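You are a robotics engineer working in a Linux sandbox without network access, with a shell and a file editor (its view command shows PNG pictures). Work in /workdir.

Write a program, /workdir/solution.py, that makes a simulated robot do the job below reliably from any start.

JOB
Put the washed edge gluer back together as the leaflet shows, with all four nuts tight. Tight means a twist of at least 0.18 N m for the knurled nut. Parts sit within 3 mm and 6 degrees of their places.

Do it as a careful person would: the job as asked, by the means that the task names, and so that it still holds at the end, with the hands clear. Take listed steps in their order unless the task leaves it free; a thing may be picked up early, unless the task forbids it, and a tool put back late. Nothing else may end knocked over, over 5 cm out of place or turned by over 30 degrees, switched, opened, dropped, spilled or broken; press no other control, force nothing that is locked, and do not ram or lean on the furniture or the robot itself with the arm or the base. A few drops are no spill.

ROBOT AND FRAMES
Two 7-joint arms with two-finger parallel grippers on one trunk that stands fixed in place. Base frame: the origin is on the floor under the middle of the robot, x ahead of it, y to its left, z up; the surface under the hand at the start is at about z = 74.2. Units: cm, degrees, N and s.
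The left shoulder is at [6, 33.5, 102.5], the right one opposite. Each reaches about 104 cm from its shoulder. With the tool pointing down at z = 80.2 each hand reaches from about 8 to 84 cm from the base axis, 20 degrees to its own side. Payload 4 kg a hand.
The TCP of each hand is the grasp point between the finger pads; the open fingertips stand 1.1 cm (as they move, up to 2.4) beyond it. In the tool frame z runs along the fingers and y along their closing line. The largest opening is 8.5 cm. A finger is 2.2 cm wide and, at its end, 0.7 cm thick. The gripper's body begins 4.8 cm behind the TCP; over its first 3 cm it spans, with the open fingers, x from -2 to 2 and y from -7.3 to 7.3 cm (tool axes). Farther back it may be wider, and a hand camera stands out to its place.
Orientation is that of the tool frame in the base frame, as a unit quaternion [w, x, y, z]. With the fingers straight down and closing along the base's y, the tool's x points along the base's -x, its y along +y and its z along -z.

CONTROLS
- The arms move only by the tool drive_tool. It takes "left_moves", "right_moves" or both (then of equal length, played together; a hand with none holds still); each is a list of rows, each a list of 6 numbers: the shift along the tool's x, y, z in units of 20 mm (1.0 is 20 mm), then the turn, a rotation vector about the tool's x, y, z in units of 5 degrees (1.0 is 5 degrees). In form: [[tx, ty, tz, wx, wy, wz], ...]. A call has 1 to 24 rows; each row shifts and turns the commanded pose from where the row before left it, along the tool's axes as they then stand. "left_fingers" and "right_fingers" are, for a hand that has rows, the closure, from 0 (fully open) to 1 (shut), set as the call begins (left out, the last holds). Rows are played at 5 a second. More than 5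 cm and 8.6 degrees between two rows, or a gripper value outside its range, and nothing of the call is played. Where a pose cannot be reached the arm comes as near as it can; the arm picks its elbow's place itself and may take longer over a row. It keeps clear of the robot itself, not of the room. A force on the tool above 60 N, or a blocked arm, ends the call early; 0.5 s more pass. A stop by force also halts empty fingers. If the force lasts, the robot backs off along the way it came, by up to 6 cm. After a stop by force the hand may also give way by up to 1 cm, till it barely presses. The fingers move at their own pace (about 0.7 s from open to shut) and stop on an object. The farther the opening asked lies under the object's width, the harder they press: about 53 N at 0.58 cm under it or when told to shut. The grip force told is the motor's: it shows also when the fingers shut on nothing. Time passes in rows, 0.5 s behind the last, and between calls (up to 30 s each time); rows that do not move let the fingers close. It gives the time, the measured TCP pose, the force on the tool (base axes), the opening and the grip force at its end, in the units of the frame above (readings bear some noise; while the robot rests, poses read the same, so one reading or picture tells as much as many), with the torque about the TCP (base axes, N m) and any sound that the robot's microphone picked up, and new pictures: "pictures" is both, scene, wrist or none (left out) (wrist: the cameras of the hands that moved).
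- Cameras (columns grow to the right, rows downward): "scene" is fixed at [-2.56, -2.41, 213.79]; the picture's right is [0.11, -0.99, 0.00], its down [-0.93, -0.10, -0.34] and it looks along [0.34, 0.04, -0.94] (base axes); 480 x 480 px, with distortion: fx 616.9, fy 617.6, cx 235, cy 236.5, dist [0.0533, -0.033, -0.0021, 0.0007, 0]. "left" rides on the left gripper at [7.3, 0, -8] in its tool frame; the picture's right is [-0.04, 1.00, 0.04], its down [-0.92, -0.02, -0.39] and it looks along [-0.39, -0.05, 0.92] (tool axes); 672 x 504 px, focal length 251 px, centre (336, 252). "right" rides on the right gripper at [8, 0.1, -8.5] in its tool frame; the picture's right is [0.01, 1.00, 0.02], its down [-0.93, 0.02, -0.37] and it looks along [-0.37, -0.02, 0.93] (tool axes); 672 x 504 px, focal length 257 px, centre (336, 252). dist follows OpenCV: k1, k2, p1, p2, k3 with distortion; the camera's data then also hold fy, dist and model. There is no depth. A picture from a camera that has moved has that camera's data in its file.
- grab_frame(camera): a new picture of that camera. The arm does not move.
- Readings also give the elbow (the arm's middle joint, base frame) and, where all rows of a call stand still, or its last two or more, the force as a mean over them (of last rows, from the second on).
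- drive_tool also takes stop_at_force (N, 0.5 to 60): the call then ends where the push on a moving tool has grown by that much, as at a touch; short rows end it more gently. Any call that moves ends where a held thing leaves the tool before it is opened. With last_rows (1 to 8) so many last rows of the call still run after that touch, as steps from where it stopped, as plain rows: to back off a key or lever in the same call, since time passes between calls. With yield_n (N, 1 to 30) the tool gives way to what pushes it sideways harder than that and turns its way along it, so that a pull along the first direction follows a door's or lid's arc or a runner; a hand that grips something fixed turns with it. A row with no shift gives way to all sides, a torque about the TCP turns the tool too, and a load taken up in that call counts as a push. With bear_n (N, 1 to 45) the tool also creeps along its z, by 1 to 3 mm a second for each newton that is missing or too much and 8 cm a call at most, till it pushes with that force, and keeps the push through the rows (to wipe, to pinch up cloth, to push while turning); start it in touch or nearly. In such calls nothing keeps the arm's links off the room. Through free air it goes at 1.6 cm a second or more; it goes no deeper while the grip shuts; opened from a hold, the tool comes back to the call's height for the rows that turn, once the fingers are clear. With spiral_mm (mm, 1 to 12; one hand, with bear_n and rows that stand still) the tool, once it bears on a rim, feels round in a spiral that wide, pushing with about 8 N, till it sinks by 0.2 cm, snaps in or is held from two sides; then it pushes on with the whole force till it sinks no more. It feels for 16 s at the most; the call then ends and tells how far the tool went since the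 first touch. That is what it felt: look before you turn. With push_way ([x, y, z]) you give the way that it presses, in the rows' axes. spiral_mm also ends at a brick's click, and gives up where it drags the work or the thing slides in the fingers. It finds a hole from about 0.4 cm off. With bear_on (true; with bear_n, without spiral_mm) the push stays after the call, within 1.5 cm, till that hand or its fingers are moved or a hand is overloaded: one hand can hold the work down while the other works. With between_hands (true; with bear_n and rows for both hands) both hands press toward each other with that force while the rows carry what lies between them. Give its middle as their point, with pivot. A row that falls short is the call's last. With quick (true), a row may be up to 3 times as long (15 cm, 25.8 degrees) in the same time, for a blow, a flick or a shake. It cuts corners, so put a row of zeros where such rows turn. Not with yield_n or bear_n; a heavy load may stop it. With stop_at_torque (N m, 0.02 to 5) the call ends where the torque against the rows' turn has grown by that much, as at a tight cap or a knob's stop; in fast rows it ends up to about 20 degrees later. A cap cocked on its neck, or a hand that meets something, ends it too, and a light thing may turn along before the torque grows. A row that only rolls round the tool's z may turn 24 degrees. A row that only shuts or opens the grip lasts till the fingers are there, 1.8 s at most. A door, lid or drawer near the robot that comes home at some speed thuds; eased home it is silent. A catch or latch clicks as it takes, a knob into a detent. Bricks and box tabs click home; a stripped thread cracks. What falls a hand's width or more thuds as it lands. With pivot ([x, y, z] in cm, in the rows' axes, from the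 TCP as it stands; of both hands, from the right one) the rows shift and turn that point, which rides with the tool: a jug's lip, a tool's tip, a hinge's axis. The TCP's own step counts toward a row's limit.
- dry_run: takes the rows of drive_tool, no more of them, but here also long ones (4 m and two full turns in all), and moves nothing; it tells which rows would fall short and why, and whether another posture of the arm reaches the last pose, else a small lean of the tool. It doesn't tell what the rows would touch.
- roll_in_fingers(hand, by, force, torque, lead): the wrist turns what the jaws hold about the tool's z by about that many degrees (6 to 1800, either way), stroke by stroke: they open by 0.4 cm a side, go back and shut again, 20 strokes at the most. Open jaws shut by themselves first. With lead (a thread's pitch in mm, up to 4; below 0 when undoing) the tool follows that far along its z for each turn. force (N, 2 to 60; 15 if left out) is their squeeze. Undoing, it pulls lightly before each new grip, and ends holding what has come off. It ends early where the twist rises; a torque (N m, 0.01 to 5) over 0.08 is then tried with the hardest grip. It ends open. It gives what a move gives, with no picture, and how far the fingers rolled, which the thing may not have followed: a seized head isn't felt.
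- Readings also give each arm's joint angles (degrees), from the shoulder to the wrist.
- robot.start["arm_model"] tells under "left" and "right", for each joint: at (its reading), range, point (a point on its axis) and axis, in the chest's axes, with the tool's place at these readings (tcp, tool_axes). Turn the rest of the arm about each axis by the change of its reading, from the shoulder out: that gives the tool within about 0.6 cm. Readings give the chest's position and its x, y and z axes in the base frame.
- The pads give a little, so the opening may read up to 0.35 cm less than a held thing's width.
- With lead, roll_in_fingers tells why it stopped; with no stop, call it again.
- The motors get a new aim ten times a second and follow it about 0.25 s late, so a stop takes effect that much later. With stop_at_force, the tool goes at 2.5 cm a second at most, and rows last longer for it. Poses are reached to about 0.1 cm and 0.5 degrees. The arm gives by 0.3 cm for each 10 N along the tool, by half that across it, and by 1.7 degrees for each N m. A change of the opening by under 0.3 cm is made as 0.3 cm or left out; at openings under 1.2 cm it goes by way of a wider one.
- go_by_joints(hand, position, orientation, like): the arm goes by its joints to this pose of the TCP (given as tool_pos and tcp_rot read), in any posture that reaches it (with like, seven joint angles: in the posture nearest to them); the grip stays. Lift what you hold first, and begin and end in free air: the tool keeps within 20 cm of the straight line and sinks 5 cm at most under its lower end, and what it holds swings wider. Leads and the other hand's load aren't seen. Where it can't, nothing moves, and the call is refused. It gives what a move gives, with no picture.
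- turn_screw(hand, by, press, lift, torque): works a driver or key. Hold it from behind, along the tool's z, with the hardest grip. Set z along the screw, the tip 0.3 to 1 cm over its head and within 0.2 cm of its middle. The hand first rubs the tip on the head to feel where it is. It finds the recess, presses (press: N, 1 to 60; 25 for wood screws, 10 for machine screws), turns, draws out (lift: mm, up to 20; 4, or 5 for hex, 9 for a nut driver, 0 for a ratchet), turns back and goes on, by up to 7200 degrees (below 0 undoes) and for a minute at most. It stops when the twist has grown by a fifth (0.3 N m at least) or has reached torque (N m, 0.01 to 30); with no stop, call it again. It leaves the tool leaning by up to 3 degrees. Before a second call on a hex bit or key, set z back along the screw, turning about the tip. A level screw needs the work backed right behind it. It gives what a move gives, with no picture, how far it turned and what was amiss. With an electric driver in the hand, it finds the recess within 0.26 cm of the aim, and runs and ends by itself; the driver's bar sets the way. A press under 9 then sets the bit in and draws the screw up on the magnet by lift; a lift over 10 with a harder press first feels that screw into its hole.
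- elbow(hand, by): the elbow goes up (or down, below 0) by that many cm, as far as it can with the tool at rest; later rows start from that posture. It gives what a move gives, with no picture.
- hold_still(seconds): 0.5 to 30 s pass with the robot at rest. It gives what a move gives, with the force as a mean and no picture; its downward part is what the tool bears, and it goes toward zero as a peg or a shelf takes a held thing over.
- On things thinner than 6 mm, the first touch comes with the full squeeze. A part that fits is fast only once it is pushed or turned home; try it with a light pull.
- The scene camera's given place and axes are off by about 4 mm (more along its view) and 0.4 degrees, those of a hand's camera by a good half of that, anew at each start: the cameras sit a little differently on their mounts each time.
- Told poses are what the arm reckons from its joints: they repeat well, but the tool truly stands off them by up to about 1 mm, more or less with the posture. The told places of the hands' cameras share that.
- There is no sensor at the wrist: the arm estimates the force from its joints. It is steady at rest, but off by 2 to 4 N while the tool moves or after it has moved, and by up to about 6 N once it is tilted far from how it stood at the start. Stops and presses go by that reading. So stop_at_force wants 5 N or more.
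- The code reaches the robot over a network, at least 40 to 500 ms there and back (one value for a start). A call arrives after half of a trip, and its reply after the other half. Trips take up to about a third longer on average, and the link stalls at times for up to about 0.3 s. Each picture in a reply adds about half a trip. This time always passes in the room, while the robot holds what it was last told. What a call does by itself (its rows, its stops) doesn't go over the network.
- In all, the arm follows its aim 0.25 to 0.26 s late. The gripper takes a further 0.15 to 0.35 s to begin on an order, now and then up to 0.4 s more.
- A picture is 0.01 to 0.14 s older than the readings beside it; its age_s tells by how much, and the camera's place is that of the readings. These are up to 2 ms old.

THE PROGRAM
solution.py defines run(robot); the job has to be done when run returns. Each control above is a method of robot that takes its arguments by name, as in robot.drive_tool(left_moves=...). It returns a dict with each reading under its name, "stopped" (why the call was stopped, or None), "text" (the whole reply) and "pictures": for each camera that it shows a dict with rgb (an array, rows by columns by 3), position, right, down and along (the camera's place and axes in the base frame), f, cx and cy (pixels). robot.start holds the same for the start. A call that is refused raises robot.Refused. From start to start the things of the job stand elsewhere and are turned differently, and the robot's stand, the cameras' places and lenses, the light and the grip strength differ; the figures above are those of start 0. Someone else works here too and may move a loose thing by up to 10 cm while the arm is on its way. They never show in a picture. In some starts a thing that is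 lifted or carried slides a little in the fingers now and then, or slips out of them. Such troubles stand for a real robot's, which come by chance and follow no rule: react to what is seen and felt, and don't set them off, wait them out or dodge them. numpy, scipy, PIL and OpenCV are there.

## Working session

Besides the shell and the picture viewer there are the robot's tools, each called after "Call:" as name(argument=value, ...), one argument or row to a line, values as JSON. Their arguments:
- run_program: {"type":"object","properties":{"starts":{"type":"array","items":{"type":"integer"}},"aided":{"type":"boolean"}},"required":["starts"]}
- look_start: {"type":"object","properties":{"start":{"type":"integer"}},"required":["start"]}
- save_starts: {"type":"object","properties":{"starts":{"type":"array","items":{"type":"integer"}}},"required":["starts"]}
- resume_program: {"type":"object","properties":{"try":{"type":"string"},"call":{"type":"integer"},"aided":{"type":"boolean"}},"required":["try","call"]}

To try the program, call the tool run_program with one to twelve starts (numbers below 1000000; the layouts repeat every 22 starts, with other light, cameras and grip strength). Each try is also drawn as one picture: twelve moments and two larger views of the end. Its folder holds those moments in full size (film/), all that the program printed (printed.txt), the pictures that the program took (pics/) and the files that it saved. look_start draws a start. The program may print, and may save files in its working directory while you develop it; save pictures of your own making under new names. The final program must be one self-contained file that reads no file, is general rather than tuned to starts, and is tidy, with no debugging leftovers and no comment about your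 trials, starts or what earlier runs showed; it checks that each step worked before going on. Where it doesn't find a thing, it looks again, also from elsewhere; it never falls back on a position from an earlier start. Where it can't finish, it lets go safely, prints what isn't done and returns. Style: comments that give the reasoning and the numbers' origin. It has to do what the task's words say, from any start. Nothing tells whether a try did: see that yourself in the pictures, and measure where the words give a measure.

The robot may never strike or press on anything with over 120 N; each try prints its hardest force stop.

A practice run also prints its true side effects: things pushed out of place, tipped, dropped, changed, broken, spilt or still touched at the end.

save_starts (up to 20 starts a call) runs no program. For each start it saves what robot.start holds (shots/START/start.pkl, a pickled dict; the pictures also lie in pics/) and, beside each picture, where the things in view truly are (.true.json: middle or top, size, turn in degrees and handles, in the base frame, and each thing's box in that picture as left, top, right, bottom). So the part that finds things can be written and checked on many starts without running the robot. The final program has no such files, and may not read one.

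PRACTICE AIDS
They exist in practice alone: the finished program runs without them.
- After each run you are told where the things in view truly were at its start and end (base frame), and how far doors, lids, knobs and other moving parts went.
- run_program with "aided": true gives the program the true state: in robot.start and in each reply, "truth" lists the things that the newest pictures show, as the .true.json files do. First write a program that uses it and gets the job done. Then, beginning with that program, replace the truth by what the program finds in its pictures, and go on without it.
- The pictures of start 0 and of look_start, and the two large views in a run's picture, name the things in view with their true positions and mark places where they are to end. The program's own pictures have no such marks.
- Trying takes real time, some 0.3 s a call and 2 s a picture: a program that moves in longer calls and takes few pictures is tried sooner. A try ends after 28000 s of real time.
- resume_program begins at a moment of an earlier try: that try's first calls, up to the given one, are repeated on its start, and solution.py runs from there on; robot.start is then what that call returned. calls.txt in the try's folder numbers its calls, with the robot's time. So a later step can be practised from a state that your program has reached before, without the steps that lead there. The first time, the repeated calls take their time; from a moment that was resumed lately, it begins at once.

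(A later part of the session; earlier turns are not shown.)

```bash
cd /workdir && ls && wc -l src/*.py && cat src/80_job.py
```

```text
base.py
build.py
cal.pkl
det_0.pkl
det_1.pkl
det_10.pkl
det_2.pkl
det_3.pkl
det_4.pkl
det_5.pkl
det_6.pkl
det_7.pkl
det_8.pkl
det_9.pkl
dev0.py
devtail.py
dim0.pkl
dim5.pkl
ed.py
fr.pkl
lib.py
mont.py
o1.txt
o2.txt
ov.py
pics
runs
shots
solution.py
src
start0
t1.py
t10.py
t11.py
t12.py
t13.py
t14.py
t2.py
t3.py
t4.py
t5.py
t6.py
t7.py
t8.py
t9.py
tones.pkl
tp.py
tr.py
v
   66 src/10_geom.py
  200 src/20_shapes.py
  124 src/30_kinds.py
  332 src/40_vision.py
  143 src/50_arm.py
  104 src/60_world.py
   83 src/70_plan.py
  279 src/80_job.py
    2 src/90_run.py
 1333 total
# ----------------------------------------------------------------------------------------------
# The job
# ----------------------------------------------------------------------------------------------
class Job:
    TRIES = 10  # for each part

    def __init__(self, robot):
        self.robot, self.world = robot, World()
        self.arms = [Arm(robot, "left"), Arm(robot, "right")]
        self.surveys = 0
        self.held = None  # the transfer that is under way

    # Moving about and looking

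    @property
    def high(self):
        """Height for travel: a part that hangs 5 cm under the TCP still clears a bottle."""
        return self.world.bench + 26

    def park(self, arm):
        rest = tool_down((31, 39 * arm.side, self.high + 3), 0)
        if gap(arm.tool, rest)[0] > 5:
            arm.travel(rest, self.high)

    def go(self, arm, tool):
        self.park(self.arms[arm is self.arms[0]])
        if not arm.travel(tool, self.high):
            raise Trouble(arm.reading["stopped"])

    def view_from(self, arm, tool):
        self.go(arm, tool)
        return arm.look()

    def survey(self):
        """Pictures of the whole bench, each time from somewhat other places; finds all things anew."""
        world, views = self.world, []
        shift = 3 * np.sin(2.0 * self.surveys)
        self.surveys += 1
        for arm in self.arms[::-1]:
            for x, y, lean in ((48, 38, 0), (64, 36, 10), (63, 12, 10), (47, 12, 0), (31, 12, 0), (31, 39, 0)):
                views.append(self.view_from(arm, tool_down((x + shift, arm.side * (y - abs(shift)), self.high + 3), 0, lean)))
            if arm.camera.bench is None:
                arm.camera.bench = bench_colour(views[-6:], world.bench)
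        world.find_frame(views)
        for arm in self.arms:
            views += self.frame_views(arm)
        if not world.kinds:
            self.calibrate(views)
        world.find_parts([part for part in world.parts if part.seat is None], views, *AREA)
        world.relief = Relief(views, (*AREA[0], world.bench), (*AREA[1], world.bench + 22), world.things())

    def frame_views(self, arm):
        """Three close pictures of the gluer from different sides."""
        centre, views = self.world.frame[:3, 3], []
        for side, lean in ((110, -10), (0, 10), (-110, -10)):
            side += heading(centre - arm.joints.shoulder)
            tool = arm.nearest(tool_down(centre + 19 * Z - turn(side * Z) @ (2 * X), side, lean))
            if views:
                arm.swing(tool)
            else:
                self.go(arm, tool)
            views.append(arm.look())
        return views

    def calibrate(self, views):
        world = self.world
        frames, scales = zip(*(calibrate(arm.camera, [view for view in views if view.camera is arm.camera],
                                         world.frame, world.scale) for arm in self.arms))
        world.frame = pose(np.mean(frames, axis=0)[:3, 3], turn(heading(frames[0][:3, 0]) * Z))
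        world.scale, world.bench = np.mean(scales), world.frame[2, 3]
        world.kinds = make_kinds(world.scale)
        world.parts = [Part(kind) for kind in world.kinds for _ in kind.seats]
        log("frame", world.frame, [str(round(s, 4)) for s in scales])

    def views_over(self, point):
        """Three pictures from above of all that lies within 20 cm of the point."""
        arm = self.arms[int(point[1] < 0)]
        x, y = np.clip(point[:2], (34, -33), (66, 38))
        return [self.view_from(arm, tool_down((x + ahead, y + aside, self.high), 0, lean))
                for ahead, aside, lean in ((1, 8, 0), (-11, 0, 12), (-1, -8, 0))]

    def look_for(self, part):
        """Looks near where the part was lost, then over the whole bench."""
        if part.last_seen is not None:
            near = part.last_seen[:2]
            self.world.find_parts([part], self.views_over(near), near - 22, near + 22)
        if part.pose is None:
            self.survey()
        if part.pose is None:
            raise Trouble(f"the {part.kind.name} is not in sight")

    # Taking a part and putting it down

    def take(self, transfer):
        """Looks at the part from close by, grips it and lifts it."""
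        arm, part, kind = transfer.arm, transfer.part, transfer.part.kind
        arm.set_fingers(transfer.width + TAKE_GAP)
        views, others = [self.view_from(arm, raised(transfer.start @ transfer.hold, LOOK_RISE))], self.world.things(but=part)
        where = fit(kind.shape, transfer.start, views, [1, 1, 0, 0, 0, 0 if kind.screws else 5], others=others)
        log("take", kind.name, arm.hand, "moved", gap(where, transfer.start), "like", likeness(kind.shape, where, views, others), "vs truth", versus(kind, where), show=(kind.shape, where, views[0]))
        part.lose(where[:3, 3])
        if likeness(kind.shape, where, views, others) < SURE - 0.1:
            raise Trouble(f"the {kind.name} is no longer where it was")
        grip = where @ transfer.hold
        arm.move((raised(grip, 5), SLOW))
        arm.move((raised(grip, 4), FEEL), (grip, FEEL), stop_at_force=TOUCH)
        log(" down", (arm.tool - grip)[:3, 3])
        if gap(arm.tool, grip)[0] > 0.25:
            self.world.snags.append(grip)
            raise Trouble(f"the fingers did not get round the {kind.name}")
        arm.set_fingers(0)
        transfer.hold = inverse(where) @ arm.tool
        log(" width", arm.width, transfer.width, arm.reading[f"{arm.hand}_gripper_force"])
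        seen = self.held_pose(transfer, arm.look(), [4, 0, 0, 0, 0, 0])
        if seen is None or gap(seen, where)[0] > 0.5:
            arm.set_fingers(transfer.width + TAKE_GAP)
            raise Trouble(f"the fingers missed the {kind.name}")
        self.held = transfer
        if not arm.move((raised(arm.tool, 1.5), FEEL), (raised(arm.tool, LOOK_RISE), 2 * SLOW)):
            raise Trouble(f"the {kind.name} did not come up")

    @staticmethod
    def held_pose(transfer, view, spread):
        """The pose of the part between the fingers, or None if it is not there."""
        arm, shape = transfer.arm, transfer.part.kind.shape
        expected, pads = arm.tool @ inverse(transfer.hold), arm.tool @ pose(1.5 * Z)
        # One picture tells depth poorly, so a slide is believed only if it fits clearly better.
        kept = fit(shape, expected, [view], [0.04, 0.04, 0.02, 0.2, 0.4, 0.4], axes=pads)
        slid = search(shape, expected, [view], spread, axes=pads)
        slid = fit(shape, slid, [view], [0.2, 0.05, 0.2, 0.3, 3, 0.5], axes=pads)
        where = slid if edge_support(shape, slid, [view]) > edge_support(shape, kept, [view]) + 0.1 else kept
        log(" held", "SLID" if where is slid else "kept", (inverse(pads) @ slid @ inverse(expected) @ pads)[:3, 3], gap(slid, expected)[1], edge_support(shape, slid, [view]), edge_support(shape, kept, [view]), "like", likeness(shape, where, [view]), "w", arm.width - transfer.width, "vs truth", versus(transfer.part.kind, where), show=(shape, where, view))
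        return where if abs(arm.width - transfer.width) < 0.35 and likeness(shape, where, [view]) > 0.4 else None

    def set_down(self, transfer):
        """Lowers the held part onto the bench and lets go."""
        arm, tool = transfer.arm, transfer.goal @ transfer.hold
        self.go(arm, raised(tool, LOOK_RISE))
        arm.move((raised(tool, 0.8), FEEL), (raised(tool, -0.8), CREEP), stop_at_force=TOUCH)
        self.let_go(transfer)

    def let_go(self, transfer):
        arm = transfer.arm
        arm.set_fingers(max(arm.width, transfer.width) + RELEASE_GAP)
        transfer.part.lose(arm.tool[:3, 3])
        self.held = None
        arm.move((raised(arm.tool, 2), FEEL), (arm.nearest(raised(arm.tool, LOOK_RISE)), 2 * SLOW))

    def free_hands(self):
        """After trouble: sets down on bare bench what is still held, and lifts the hands."""
        if self.held:
            transfer, arm, part = self.held, self.held.arm, self.held.part
            arm.drive(np.zeros((3, 6)))
            if arm.width < 0.5:
                part.lose(arm.tool[:3, 3])
                self.held = None
            else:
                places = [pose(spot, turn(yaw * Z)) @ part.kind.rests()[0]
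                          for spot in self.world.bare_spots(part)[:16:2] for yaw in range(0, 360, 90)]
                transfer.goal = cheapest_way(self.world, part, arm, places + [transfer.start], transfer.hold,
                                             transfer.width + RELEASE_GAP, LOOK_RISE)[1]
                self.set_down(transfer)
        for arm in self.arms:
            arm.rise(self.high)

    # Fitting a part

    def aim(self, transfer, seat):
        """The tool's pose that seats the held part. Part and frame are measured in one picture, so its errors cancel."""
        arm, kind, view = transfer.arm, transfer.part.kind, transfer.arm.look()
        # The flat pads leave the part free only to slide between them and to turn about their normal.
        held = self.held_pose(transfer, view, [1.2, 0, 1.0, 0, 18, 0])
        if held is None or kind.screws and angle_between(held[:3, 2], -arm.tool[:3, 2]) > 5:
            raise Trouble(f"the {kind.name} has slipped")
        transfer.hold = inverse(held) @ arm.tool
        frame = self.world.frame_as_seen([view], [(kind.shape, held)])
        if frame is None:
            self.free_hands()
            self.survey()
            raise Trouble("the gluer has been moved")
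        return frame @ seat @ transfer.hold

    def seat(self, transfer):
        """Lowers the held part into its seat and lets go."""
        arm, kind = transfer.arm, transfer.part.kind
        seat = inverse(self.world.frame) @ transfer.goal
        self.go(arm, raised(transfer.goal @ transfer.hold, kind.hover))
        for _ in range(3):
            home = self.aim(transfer, seat)
            # The second move starts from the measured pose and so makes good what the first one missed.
            if arm.move((raised(home, kind.hover - 0.5), FEEL), (raised(home, kind.entry + 0.8), FEEL), stop_at_force=TOUCH):
                entered = max(kind.entry - 1.5, 0.4)
                arm.move((raised(home, kind.entry + 0.3), FEEL), (raised(home, entered), CREEP),
                         (raised(home, 0.4), FEEL), (raised(home, -0.3), CREEP), stop_at_force=TOUCH)
            log(" seated", (arm.tool - home)[:3, 3], arm.reading[f"{arm.hand}_wrist_force"])
            left = (arm.tool - home)[2, 3]
            if kind.screws and left < kind.entry + 0.5:
                self.screw_on(arm, kind, home)
                break
            if 0.35 < left < kind.entry + 0.5:
                arm.feel_in()
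                log(" FELT", (arm.tool - home)[:3, 3], arm.reading[f"{arm.hand}_wrist_force"], {k: v for k, v in arm.reading.items() if k not in self.robot.start and "mean" not in k})
            if (arm.tool - home)[2, 3] < 0.35:
                break
            arm.move((raised(arm.tool, kind.hover - (arm.tool - home)[2, 3]), FEEL))
        else:
            raise Trouble(f"the {kind.name} does not go into its seat")
        self.let_go(transfer)
        views = [arm.look()]
        arm.move((arm.nearest(raised(arm.tool @ pose(-12 * X), self.high - arm.tool[2, 3])), FAST))
        transfer.part.seat = seat
        self.check(transfer.part, arm, views + [arm.look()])

    def screw_on(self, arm, kind, home):
        """Runs the nut down and tightens it."""
        lead, turned = 1.25 * self.world.scale, 0
        for _ in range(8):
            arm.reading = self.robot.roll_in_fingers(hand=arm.hand, by=900, torque=0.25, lead=lead)
            turned += arm.reading["fingers rolled"]
            log(" roll", (arm.tool - home)[:3, 3], turned)
            snug = "twist" in (arm.reading["stopped"] or "")
            # The open fingers are set back onto the stud's axis, at the height that the nut has come down to.
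            left = 0 if snug else max(kind.entry - turned / 3600 * lead, 0)
            arm.move((tool_down(home[:3, 3] + (left + 0.1) * Z, heading(arm.tool[:3, 0])), CREEP), stop_at_force=TOUCH)
            if snug:
                # Twice the 0.18 N m asked for, since the torque reading is off by up to 0.15 N m.
                arm.reading = self.robot.roll_in_fingers(hand=arm.hand, by=90, torque=0.38, lead=lead)
                log(" tighten", arm.reading["fingers rolled"])
                if "twist" in (arm.reading["stopped"] or ""):
                    return
        raise Trouble("a nut does not come tight")

    def check(self, part, arm, views):
        """Makes sure by pictures that the part sits in its seat; if not, it counts as loose again."""
        world, kind = self.world, part.kind
        for closer in (False, True):
            views = views + self.frame_views(arm) if closer else views
            frame = world.frame_as_seen(views)
            if frame is None:
                continue
            home, others = frame @ part.seat, [(frame_shape(world.scale), frame)] + world.fitted(frame, but=part)
            where = fit(kind.shape, home, views, kind.free([0.3, 0.3, 0.3, 3, 3, 3]), (8, 6, 4, 3, 2, 2), others, home)
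            distance, angle = gap(where, home)
            log(" check", "AGAIN" if closer else "", (inverse(frame) @ where - part.seat)[:3, 3], angle, likeness(kind.shape, where, views, others), "vs truth", versus(kind, where), show=(kind.shape, where, views[0], others))
            if distance < 0.27 and angle < 5 and likeness(kind.shape, where, views, others) > 0.55:
                return
        part.lose(home[:3, 3])
        if likeness(kind.shape, where, views, others) > SURE:
            part.pose = where
        raise Trouble(f"the {kind.name} does not sit right")

    def fit_part(self, part):
        for _ in range(self.TRIES):
            try:
                self.free_hands()
                checkpoint(self)
                if part.pose is None:
                    self.look_for(part)
                transfer = next_transfer(self.world, self.arms, part)
                log("plan", part.kind.name, transfer.cost, transfer.arm.hand, transfer.hold, "" if transfer.to_seat else ["DETOUR", transfer.goal])
                self.take(transfer)
                if not transfer.to_seat:
                    self.set_down(transfer)
                    continue
                return self.seat(transfer)
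            except (Trouble, self.robot.Refused) as trouble:
                log("TROUBLE", trouble)
        raise Trouble(f"the {part.kind.name} could not be fitted")

    def assemble(self):
        if not self.world.kinds:
            self.survey()
        for part in self.world.parts:
            if part.seat is None:
                self.fit_part(part)
        for arm in self.arms:
            self.park(arm)
```

```bash
cd /workdir && cat devtail.py build.py ed.py && cat src/90_run.py
```

```text
# ---------------------------------------------------------------- development only
import pickle, time, os, base64, zlib, traceback
_D = dict(n=0, calls=0, t=0.0, t0=time.time(), shots=[], robot=None)
def _f(x):
    if isinstance(x, np.ndarray) and x.shape == (4, 4):
        return '<%s yaw %.1f tilt %.1f>' % (_f(x[:3, 3]), heading(x[:3, 0]), angle_between(x[:3, 2], Z))
    if isinstance(x, (np.ndarray, tuple, list)): return '[' + ' '.join(_f(v) for v in x) + ']'
    if isinstance(x, (float, np.floating)): return '%.2f' % x
    return str(x)
def log(*a, show=None):
    tag = ''
    if show:
        sh, T, v = show[:3]; others = show[3] if len(show) > 3 else ()
        _D['n'] += 1; tag = ' #%d' % _D['n']
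        try:
            P, _ = sh.outline(apply(inverse(T), v.eye)); W = apply(T, P); uv = v.project(W); ok = v.shows(W, others)
            lo = np.maximum(uv.min(0) - 25, 0); hi = np.minimum(uv.max(0) + 25, v.size); k = min(600 / (hi - lo)[0], 450 / (hi - lo)[1])
            im = cv2.warpAffine(v.rgb, np.array([[k, 0, -k * lo[0]], [0, k, -k * lo[1]]]), (600, 450), flags=cv2.INTER_CUBIC)
            for p in (uv[ok] - lo) * k: cv2.circle(im, (int(p[0] * 16), int(p[1] * 16)), 12, (255, 0, 255), -1, cv2.LINE_AA, 4)
            cv2.putText(im, tag + str(a[0]), (0, 18), 0, .6, (255, 255, 0))
            cv2.imwrite('o%03d.jpg' % _D['n'], im[:, :, ::-1])
            _D['shots'].append((_D['n'], a[0], T, v.index))
        except Exception as e: tag += repr(e)
    if a[0] == 'TROUBLE': print('c%d' % _D['calls'], str(a[1])[:70])
    with open('log.txt', 'a') as f: f.write('c%d %.0fs ' % (_D['calls'], _D['t']) + ' '.join(_f(x) for x in a) + tag + '\n')
def versus(kind, T):
    c = apply(T, np.array({'glue roller': (.75, 0, 0), 'glue wiper': (0, -.295, 0)}.get(kind.name, (0, 0, 0))) * kind.shape.scale)
    d = [c - t['centre'] for t in _D.get('all', [])[-250:] if t['name'] == kind.name]
    return min(d, key=np.linalg.norm) if d else ''
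class Spy:
    def __init__(s, r): s.r = r; s.start = r.start; s.Refused = r.Refused
    def __getattr__(s, n):
        def call(**k):
            _D['calls'] += 1; out = getattr(s.r, n)(**k); _D['t'] = out.get('time_s', _D['t']); _D['truth'] = out.get('truth') or _D.get('truth'); _D.setdefault('all', []).extend(out.get('truth') or [])
            snd = [l for l in out['text'].splitlines() if 'sound' in l or 'heard' in l]
            if out.get('stopped') and 'as much as' not in out['stopped'] and 'twist' not in out['stopped'] or snd: log('   !', n, str(out.get('stopped'))[:110], *snd)
            return out
        return call
_look = Arm.look
def _look2(self):
    v = _look(self); v.index = _D['calls']
    with open('views.pkl', 'ab') as f: pickle.dump(dict(index=v.index, hand=self.hand, told=v.told, width=v.width, f=v.focal, c=v.centre + .5, truth=_D.get('truth')), f)
    return v
Arm.look = _look2
def state(job):
    w = job.world
    return dict(frame=w.frame, scale=w.scale, relief=w.relief and w.relief.__dict__, parts=[{k: v for k, v in p.__dict__.items() if k != 'kind'} for p in w.parts],
                cams=[a.camera.__dict__ for a in job.arms], joints=[a.joints.__dict__ for a in job.arms], calls=_D['calls'],
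                readings=[{k: v for k, v in a.reading.items() if k.startswith(a.hand)} for a in job.arms])
def checkpoint(job):
    pickle.dump(state(job), open('state_%d.pkl' % _D['calls'], 'wb')); log('--- checkpoint, real %.0f s' % (time.time() - _D['t0']))
_init = Job.__init__
def _init2(self, robot):
    _D['job'] = self
    if not RESUME: return _init(self, robot)
    st = pickle.loads(zlib.decompress(base64.b64decode(RESUME)))
    def arm_init(a, robot, hand):
        i = hand == 'right'; a.robot, a.hand, a.reading, a.side = robot, hand, st['readings'][i], 1 - 2 * i
        a.joints = Kinematics.__new__(Kinematics); a.joints.__dict__ = st['joints'][i]
        a.camera = Camera.__new__(Camera); a.camera.__dict__ = st['cams'][i]
    Arm.__init__ = arm_init; _init(self, robot); w = self.world; _D['calls'] = st['calls']
    w.frame, w.scale = st['frame'], st['scale']; w.relief = Relief.__new__(Relief); w.relief.__dict__ = st['relief']
    w.kinds = make_kinds(w.scale); w.parts = [Part(k) for k in w.kinds for _ in k.seats]
    for p, d in zip(w.parts, st['parts']): p.__dict__.update(d)
Job.__init__ = _init2
_run = run
def run(robot):
    Job.TRIES = 5
    try: _run(Spy(robot))
    except Exception: log(traceback.format_exc()); print(traceback.format_exc()[-120:])
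    pickle.dump((_D['shots'], state(_D['job'])), open('end.pkl', 'wb')); log('end, real %.0f s' % (time.time() - _D['t0']))
"""build.py [state.pkl] : development build of solution.py"""
import glob,sys,base64,zlib
s=''.join(open(f).read() for f in sorted(glob.glob('/workdir/src/*.py')))+open('/workdir/devtail.py').read()
r=base64.b64encode(zlib.compress(open(sys.argv[1],'rb').read())).decode() if len(sys.argv)>1 and sys.argv[1]!='-' else ''
s+='RESUME = %r\n'%r
if len(sys.argv)>2: s+=open(sys.argv[2]).read()
open('/workdir/solution.py','w').write(s); compile(s,'solution.py','exec')
import dis,builtins,types
def undefined(s):
    g={'__name__':'builtins'}; c=compile(s,'solution.py','exec'); exec(c,g); bad=set()
    def walk(c):
        for i in dis.get_instructions(c):
            if i.opname=='LOAD_GLOBAL' and i.argval not in g and not hasattr(builtins,i.argval): bad.add(i.argval)
        for k in c.co_consts:
            if isinstance(k,types.CodeType): walk(k)
    walk(c); return bad
print('built; undefined:',undefined(s))
def sub(p,*pairs):
    p='/workdir/'+(p if '/' in p or not p[0].isdigit() else 'src/'+p); s=open(p).read()
    for a,b in pairs:
        assert s.count(a)==1,(a,s.count(a)); s=s.replace(a,b)
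    open(p,'w').write(s)
def run(robot):
    Job(robot).assemble()
```

```bash
cd /workdir && cat src/10_geom.py src/20_shapes.py src/30_kinds.py
```

```text
import dataclasses
import functools
import itertools

import cv2
import numpy as np
from scipy import ndimage
from scipy.spatial.transform import Rotation

# ----------------------------------------------------------------------------------------------
# Poses: 4 x 4 matrices, lengths in cm, angles in degrees
# ----------------------------------------------------------------------------------------------
X, Y, Z = np.eye(3)


def turn(vector):
    return Rotation.from_rotvec(vector, degrees=True).as_matrix()


def turn_vector(matrix):
    return Rotation.from_matrix(matrix).as_rotvec(degrees=True)


def pose(position=(0, 0, 0), rotation=np.eye(3)):
    matrix = np.eye(4)
    matrix[:3, :3], matrix[:3, 3] = rotation, position
    return matrix


def spun(vector):
    return pose(rotation=turn(vector))


def inverse(matrix):
    return pose(-matrix[:3, :3].T @ matrix[:3, 3], matrix[:3, :3].T)


def apply(matrix, points):
    return np.asarray(points, float) @ matrix[:3, :3].T + matrix[:3, 3]


def raised(matrix, height):
    return pose(height * Z) @ matrix


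def unit(vectors):
    return vectors / np.maximum(np.linalg.norm(vectors, axis=-1, keepdims=True), 1e-9)


def wrap(angle):
    return (angle + 180) % 360 - 180


def heading(vector):
    return np.degrees(np.arctan2(vector[1], vector[0]))


def angle_between(a, b):
    return np.degrees(np.arccos(np.clip(unit(a) @ unit(b), -1, 1)))


def gap(a, b):
    """Distance and angle between two poses."""
    return np.linalg.norm(a[:3, 3] - b[:3, 3]), np.linalg.norm(turn_vector(a[:3, :3].T @ b[:3, :3]))


# ----------------------------------------------------------------------------------------------
# Shapes. The gluer's measures were triangulated from hand-camera pictures and are given for a
# base plate of 17 x 21 cm; all parts share one scale factor, which is measured on the frame.
# ----------------------------------------------------------------------------------------------
class Shape:
    """A thing as boxes and rods, which hide and collide, and as points along its sharp edges."""

    def __init__(self, scale=1.0, step=0.16):
        self.scale, self.step = scale, step
        self.boxes, self.rods, self.paints = [], [], []
        self.points, self.tangents = np.zeros((0, 3)), np.zeros((0, 3))

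    def _add(self, points, tangents):
        self.points = np.vstack([self.points, points * self.scale])
        self.tangents = np.vstack([self.tangents, np.broadcast_to(tangents, points.shape)])

    def _along(self, length, least=1):
        count = max(least, int(length / self.step))
        return (np.arange(count)[:, None] + 0.5) / count

    def line(self, start, end):
        way = np.subtract(end, start, dtype=float)
        self._add(start + way * self._along(np.linalg.norm(way)), unit(way))
        return self

    def ring(self, axis, centre, radius, arc=(0, 360)):
        start, end = np.radians(arc)
        angle = start + (end - start) * self._along((end - start) * radius, 16)
        u, v = np.eye(3)[(axis + 1) % 3], np.eye(3)[(axis + 2) % 3]
        self._add(centre + radius * (np.cos(angle) * u + np.sin(angle) * v), np.cos(angle) * v - np.sin(angle) * u)
        return self

    def box(self, xs, ys, zs, edges=True):
        spans = np.sort([xs, ys, zs]).astype(float)
        self.boxes.append(spans.T * self.scale)
        for axis in range(3 * edges):
            for a, b in itertools.product(spans[(axis + 1) % 3], spans[(axis + 2) % 3]):
                self.line(*(np.roll([end, a, b], axis) for end in spans[axis]))
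        return self

    def rod(self, axis, centre, radius, span, rims=(0, 1)):
        self.rods.append((axis, np.multiply(centre, self.scale), radius * self.scale, np.multiply(span, self.scale)))
        for end in rims:
            self.ring(axis, centre + np.eye(3)[axis] * span[end], radius)
        return self

    def groove(self, xs, z, arc, radius=0.56):
        """A half-round seat for a roller's shaft, across a face at height z."""
        x, y, height = (self.points / self.scale).T
        keep = (x < min(xs) - 0.01) | (x > max(xs) + 0.01) | (np.hypot(y, height - z) > radius)
        self.points, self.tangents = self.points[keep], self.tangents[keep]
        for x, y in zip(xs, (-radius, radius)):
            self.ring(0, (x, 0, z), radius, arc).line((xs[0], y, z), (xs[1], y, z))
        return self

    def paint(self, colour, xs, ys, zs):
        """Marks a block inside the thing whose picture must have this colour."""
        self.paints.append((colour, np.transpose([xs, ys, zs]) * self.scale))
        return self

    def outline(self, eye):
        """The edge points that can be seen from eye, with their directions."""
        points, tangents = [self.points], [self.tangents]
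        for axis, centre, radius, span in self.rods:
            way = np.eye(3)[axis]
            out = (eye - centre) * (1 - way)
            cosine = min(radius / max(np.linalg.norm(out), 1e-6), 1.0)
            along = span[0] + (span[1] - span[0]) * self._along(span[1] - span[0])
            for side in (-1, 1):
                limb = cosine * unit(out) + side * np.sqrt(1 - cosine ** 2) * np.cross(way, unit(out))
                points.append(centre + radius * limb + along * way)
                tangents.append(np.broadcast_to(way, points[-1].shape))
        points, tangents = np.vstack(points), np.vstack(tangents)
        seen = ~self.hides(points, eye, -0.02)
        return points[seen], tangents[seen]

    def hides(self, points, eye, margin):
        """Which points have the shape, grown by margin, between them and eye."""
        ray = eye - points
        ray[np.abs(ray) < 1e-9] = 1e-9
        hidden = np.zeros(len(points), bool)
        for low, high in self.boxes:
            a, b = (low - margin - points) / ray, (high + margin - points) / ray
            hidden |= np.minimum(a, b).max(1).clip(0) < np.maximum(a, b).min(1).clip(None, 1)
        for axis, centre, radius, span in self.rods:
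            start, way = np.delete(points - centre, axis, 1), np.delete(ray, axis, 1)
            square, half = (way ** 2).sum(1), (start * way).sum(1)
            root = np.sqrt((half ** 2 - square * ((start ** 2).sum(1) - (radius + margin) ** 2)).clip(0))
            ends = (span + [-margin, margin] - points[:, [axis]]) / ray[:, [axis]]
            hidden |= (np.maximum((-half - root) / square, ends.min(1)).clip(0)
                       < np.minimum((root - half) / square, ends.max(1)).clip(None, 1))
        return hidden

    def distance(self, points):
        """About how far each point lies outside the shape; below 0 inside."""
        found = [np.maximum(low - points, points - high).max(1) for low, high in self.boxes]
        for axis, centre, radius, span in self.rods:
            across = np.linalg.norm(np.delete(points - centre, axis, 1), axis=1) - radius
            found.append(np.max([across, span[0] - points[:, axis], points[:, axis] - span[1]], axis=0))
        return np.min(found, axis=0)


def both(half):
    return -half, half


def lattice(low, high, step):
    axes = [np.linspace(a, b, int(np.ceil((b - a) / step)) + 1) for a, b in zip(low, high)]
    return np.stack(np.meshgrid(*axes, indexing="ij"), -1).reshape(-1, len(axes))


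def finger_tip(width):
    """How far the fingertips stand beyond the TCP: they swing on 5.75 cm links, from 1.1 cm when open."""
    return np.sqrt(5.75 ** 2 - (width / 2 - 0.55) ** 2) - 3.3


@functools.lru_cache(None)
def gripper_shape(width, with_camera=False):
    shape, half, tip = Shape(step=0.35), width / 2, finger_tip(width)
    for side in (-1, 1):
        # Pad, finger, knuckle and links as (half breadth, inner y, outer y, z from, z to).
        for x, inner, outer, low, high in ((1.1, half, half + 0.72, tip - 3.75, tip),
                                           (0.8, half, half + 1.35, tip - 4.2, tip - 0.55),
                                           (1.4, half, half + 3.1, tip - 6.0, tip - 4.1),
                                           (2.0, 0.5, half + 3.7, -7.0, tip - 6.0)):
            shape.box(both(x), (side * inner, side * outer), (low, high))
    shape.box(both(2.0), both(max(6.4, half + 3)), (-9.5, -6.0))
    if with_camera:
        shape.box((-5.3, 4.6), both(4.6), (-20, -8.2)).box((4.6, 10.2), both(2.0), (-20, -6.8))
    return shape


def pads_shape(width):
    """The edges of the open finger pads that the hand's own camera sees."""
    shape = Shape(step=0.1)
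    for side in (-1, 1):
        inner, outer = side * (width / 2 + 0.01), side * (width / 2 + 0.74)
        shape.line((1.02, outer, -2.4), (1.02, outer, 0.7)).line((-1.08, inner, -2), (-1.08, inner, 0.7))
        shape.line((-0.7, inner, 1.1), (0.7, inner, 1.1))
        shape.line((1.02, inner + side * 0.2, -2.57), (1.02, outer - side * 0.1, -2.57))
    return shape


# The frame's axes: x along the rollers toward the handwheel, y from the feed table to the
# delivery table, z up from the bench.
PLATE_TOP, CHEEK_TOP, PEDESTAL_TOP, POCKET_FLOOR, STUD_TOP = 1.33, 5.05, 6.31, 4.54, 10.86
STUD_X, STUD_Y, PIN_X, PIN_YS, WIPER_Y = 6.3, 2.6, -1.9, (6.31, 8.81), 3.35
FEED_PIN_TOP, DELIVERY_PIN_TOP = 8.38, 7.11


@functools.lru_cache(2)
def frame_shape(scale):
    shape = Shape(scale, 0.25).box(both(8.5), both(10.5), (0, PLATE_TOP))
    for side, pin_top in ((-1, FEED_PIN_TOP), (1, DELIVERY_PIN_TOP)):
        cheek, pocket = (side * 5.52, side * 7.08), (side * 4.23, side * 5.0)
        shape.box(cheek, both(3.48), (PLATE_TOP, CHEEK_TOP)).groove(cheek, CHEEK_TOP, (180, 360))
        for end in (-1, 1):
            stud = np.array([side * STUD_X, end * STUD_Y, 0])
            shape.rod(2, stud, 0.28, (CHEEK_TOP, STUD_TOP - 0.15), rims=[0])
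            shape.ring(2, stud + STUD_TOP * Z, 0.2).ring(2, stud + 9.82 * Z, 0.29)
            shape.box((side * 2.31, side * 3.3), (end * 2.97, end * 3.5), (PLATE_TOP, 1.9))
        shape.box((side * 3.87, side * 4.42), both(1.2), (PLATE_TOP, 1.9))
        # The wiper's pocket: a post, the two prongs of its fork and an end stop.
        shape.box(pocket, (2.3, 4.4), (PLATE_TOP, POCKET_FLOOR), edges=False)
        shape.box(pocket, (2.3, 2.57), (PLATE_TOP, 5.46)).box(pocket, (4.13, 4.4), (PLATE_TOP, 5.46))
        shape.box((side * 5.11, side * 5.43), (3.65, 4.4), (PLATE_TOP, 5.46))
        shape.box((side * 1.94, -side * 2.44), (side * 5.57, side * 9.57), (PLATE_TOP, PEDESTAL_TOP))
        for y in PIN_YS:
            pin = np.array([PIN_X, side * y, 0])
            shape.rod(2, pin, 0.22, (PEDESTAL_TOP, pin_top - 0.1), rims=[0]).ring(2, pin + pin_top * Z, 0.12)
    return shape.paint("green", both(8.5), both(10.5), (1, PLATE_TOP))


def drilled_bar(scale, size, holes, radius, colour):
    half = np.divide(size, 2)
    shape = Shape(scale).box(*map(both, half)).paint(colour, *map(both, half))
    for (x, y), z in itertools.product(holes, both(half[2])):
        shape.ring(2, (x, y, z), radius)
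    return shape


def pan_shape(scale):
    shape = Shape(scale).box(both(3.6), both(2.7), (-1.5, -1.3), edges=False)
    for side in (-1, 1):
        shape.box((side * 3.5, side * 3.8), both(2.7), (-1.5, 1.43), edges=False)
        shape.box(both(3.6), (side * 2.6, side * 2.9), (-1.5, 1.43), edges=False)
        # Only the straight stretches of rim and foot: the corners are round.
        for x, y, z in ((3.81, 2.91, 1.43), (3.5, 2.6, 1.43), (3.8, 2.9, -1.37)):
            shape.line((side * x, -2.4, z), (side * x, 2.4, z)).line((-3.3, side * y, z), (3.3, side * y, z))
    return shape.paint("grey", both(3.75), both(2.85), both(1.5))


def roller_shape(scale, radius, colour):
    centre = np.zeros(3)
    shape = Shape(scale).rod(0, centre, radius, both(2.96)).rod(0, centre, 0.45, both(7.5))
    for side in (-1, 1):
        shape.rod(0, centre, 0.7, np.sort([side * 5.12, side * 5.28]))
    return shape.paint(colour, both(2.8), both(0.95 * radius), both(0.3 * radius))


# ----------------------------------------------------------------------------------------------
# The parts, in the leaflet's order
# ----------------------------------------------------------------------------------------------
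@dataclasses.dataclass(eq=False)
class Kind:
    """One sort of part. Its origin is its body's middle; seated, its axes are the frame's."""

    name: str
    shape: Shape
    size: np.ndarray  # of the body that the fingers take
    seats: np.ndarray  # where the origin belongs, one row for each part of this sort
    grips: list  # (axis that the fingers close along, point for the fingertips) that fit at the seat
    entry: float  # how far above its seat the part first meets the gluer
    same: list  # the turns that leave it as it was
    round_axis: int = None  # any turn about this axis leaves it as it was, too

    @property
    def rolls(self):
        return self.round_axis == 0

    @property
    def screws(self):
        return self.round_axis == 2

    def free(self, spread):
        """The spread of a fit in the part's own axes, without the turn that cannot be seen."""
        return [0 if index - 3 == self.round_axis else value for index, value in enumerate(spread)]

    def contains(self, where, point):
        return (np.abs(apply(inverse(where), point)) < self.size / 2 + 0.3).all()

    def ways(self, where):
        """All poses in which the part takes up the same space as in this one."""
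        spins = [0 * Z] if self.round_axis is None else np.outer(range(0, 360, 15), np.eye(3)[self.round_axis])
        return [where @ same @ spun(spin) for same in self.same for spin in spins]

    @property
    def hover(self):
        """How far above its seat the part is well clear of the whole gluer."""
        return (STUD_TOP + 2.5) * self.shape.scale - self.seats[0, 2] + self.size[2] / 2

    def rests(self):
        """Its poses on a surface at height 0: upright, then on each other face that makes a difference."""
        rests, faces = [], []
        for vector in [0 * X] if self.rolls else [0 * X, 180 * X, 90 * X, -90 * X, 90 * Y, -90 * Y]:
            up = turn(vector)[2]
            if not any(np.allclose(up, face, atol=0.01) for face in faces):
                rests.append(pose(np.abs(up) @ self.size / 2 * Z, turn(vector)))
                faces += [way[2, :3] for way in self.ways(rests[-1])]
        return rests

    def holds(self, leans):
        """(tool pose in the part's axes, width) for each grip, camera side and lean."""
        holds = []
        for (axis, point), side, lean in itertools.product(self.grips, (0, 180), leans):
            # The 2.2 cm wide fingertip's lower corner stays at the grip's depth.
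            tip = tool_down(point + 1.1 * abs(np.sin(np.radians(lean))) * Z, side + 90 * (1 - axis), lean)
            holds.append((tip @ pose(-finger_tip(self.size[axis]) * Z), self.size[axis]))
        return holds


@dataclasses.dataclass(eq=False)
class Part:
    kind: Kind
    pose: np.ndarray = None  # in the base frame, while it lies loose and its place is known
    seat: np.ndarray = None  # in the frame's axes, once it is fitted
    last_seen: np.ndarray = None  # where to look first for a part that is lost

    def lose(self, point):
        self.pose, self.seat, self.last_seen = None, None, point


def make_kinds(scale):
    def kind(name, shape, size, seats, grips, entry, same=(), round_axis=None):
        return Kind(name, shape, np.multiply(size, scale), np.multiply(seats, scale),
                    [(axis, np.multiply(point, scale)) for axis, point in grips], entry * scale,
                    [np.eye(4)] + [spun(180 * axis) for axis in same], round_axis)

    block, cap, nut, guide = (1.6, 7, 3.67), (1.6, 7, 1.4), (2.6, 2.6, 1.2), (1.4, 4.8, 1.8)
    feed, delivery, wiper = (5.6, 7.6, 0.8), (5.6, 8.4, 0.8), (10, 0.96, 1.6)
    block_top = CHEEK_TOP + block[2]
    cap_top = block_top + cap[2]
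    stud_holes, pins = [(0, y) for y in both(STUD_Y)], np.mean(PIN_YS)
    centre, above, below = np.zeros(3), (180, 360), (0, 180)

    glue_roller = roller_shape(scale, 2.2, "grey").rod(0, centre, 0.88, (7.5, 8.1)).rod(0, centre, 2.54, (8.1, 8.94))
    glue_roller.paint("dark", (8.1, 9.0), both(2.3), both(1.0))
    wiper_shape = drilled_bar(scale, wiper, [], 0, "blue").box(both(3.0), (-1.07, -0.48), (-0.8, -0.6))
    block_shape = drilled_bar(scale, block, stud_holes, 0.34, "bronze")
    block_shape.groove(both(0.8), block[2] / 2, above).groove(both(0.8), -block[2] / 2, below)
    cap_shape = drilled_bar(scale, cap, stud_holes, 0.34, "dark").groove(both(0.8), -cap[2] / 2, below)
    nut_shape = Shape(scale, 0.1).rod(2, centre, 1.26, both(0.5)).ring(2, 0.55 * Z, 0.3).ring(2, -0.55 * Z, 0.3)
    nut_shape.paint("brass", both(1.1), both(1.1), both(0.6))

    return [
        kind("glue pan", pan_shape(scale), (7.6, 5.8, 3), [(0, 0, PLATE_TOP + 1.5)],
             [(1, (x, 0, -0.3)) for x in (0, -1.6, 1.6)], 0.7, [Z]),
        # The fingertips end 0.55 cm under the drum's axis, just short of the pan's rim.
        kind("glue roller", glue_roller, (6, 4.4, 4.4), [(0, 0, CHEEK_TOP)],
             [(1, (x, 0, -0.55)) for x in (0.7, 2.0, -0.8)], 1.5, round_axis=0),
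        # Its lip lies against the drum, which leaves room for a finger only beyond the drum's ends.
        kind("glue wiper", wiper_shape, wiper, [(0, WIPER_Y, POCKET_FLOOR + 0.8)],
             [(1, (x, 0, 0.2)) for x in both(4.1)], 1.2),
        # Taken by its sides, the fingertips have to stay above the handwheel, 1.1 cm under the block's top.
        kind("bearing block", block_shape, block, [(x, 0, CHEEK_TOP + block[2] / 2) for x in both(STUD_X)],
             [(1, (0, 0, -0.45)), (0, (0, 0, 0.85))], STUD_TOP - CHEEK_TOP, [X, Y, Z]),
        kind("pressure roller", roller_shape(scale, 1.38, "red"), (6, 2.8, 2.8), [(0, 0, block_top)],
             [(1, (x, 0, -0.85)) for x in (0, -1.8, 1.8)], 0.9, [Z], round_axis=0),
        # Taken by its sides, the fingers have to pass beside the shaft that the cap covers.
        kind("bearing cap", cap_shape, cap, [(x, 0, block_top + cap[2] / 2) for x in both(STUD_X)],
             [(1, (0, 0, -0.48)), *((0, (0, y, -0.48)) for y in both(2.1))], STUD_TOP - block_top, [Z]),
        kind("knurled nut", nut_shape, nut, [(x, y, cap_top + 0.6) for x in both(STUD_X) for y in both(STUD_Y)],
             [(1, (0, 0, -0.38))], STUD_TOP - cap_top, [X], round_axis=2),
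        # The tables are taken outward of their middles, away from the nuts.
        kind("delivery table", drilled_bar(scale, delivery, [(PIN_X, y - 6.61) for y in PIN_YS], 0.27, "yellow"),
             delivery, [(0, 6.61, PEDESTAL_TOP + 0.4)], [(0, (0, y, -0.24)) for y in (0.5, 2.5)], 1.0),
        kind("feed table", drilled_bar(scale, feed, [(PIN_X, 6.2 - y) for y in PIN_YS], 0.27, "grey"),
             feed, [(0, -6.2, PEDESTAL_TOP + 0.4)], [(0, (0, y, -0.24)) for y in (-0.8, -2.5)], FEED_PIN_TOP - PEDESTAL_TOP),
        kind("side guide", drilled_bar(scale, guide, [(0, y - pins) for y in PIN_YS], 0.27, "orange"),
             guide, [(PIN_X, -pins, PEDESTAL_TOP + 1.7)], [(axis, (0, 0, -0.6)) for axis in (1, 0)],
             FEED_PIN_TOP - PEDESTAL_TOP - 0.8, [X, Y, Z]),
    ]
```

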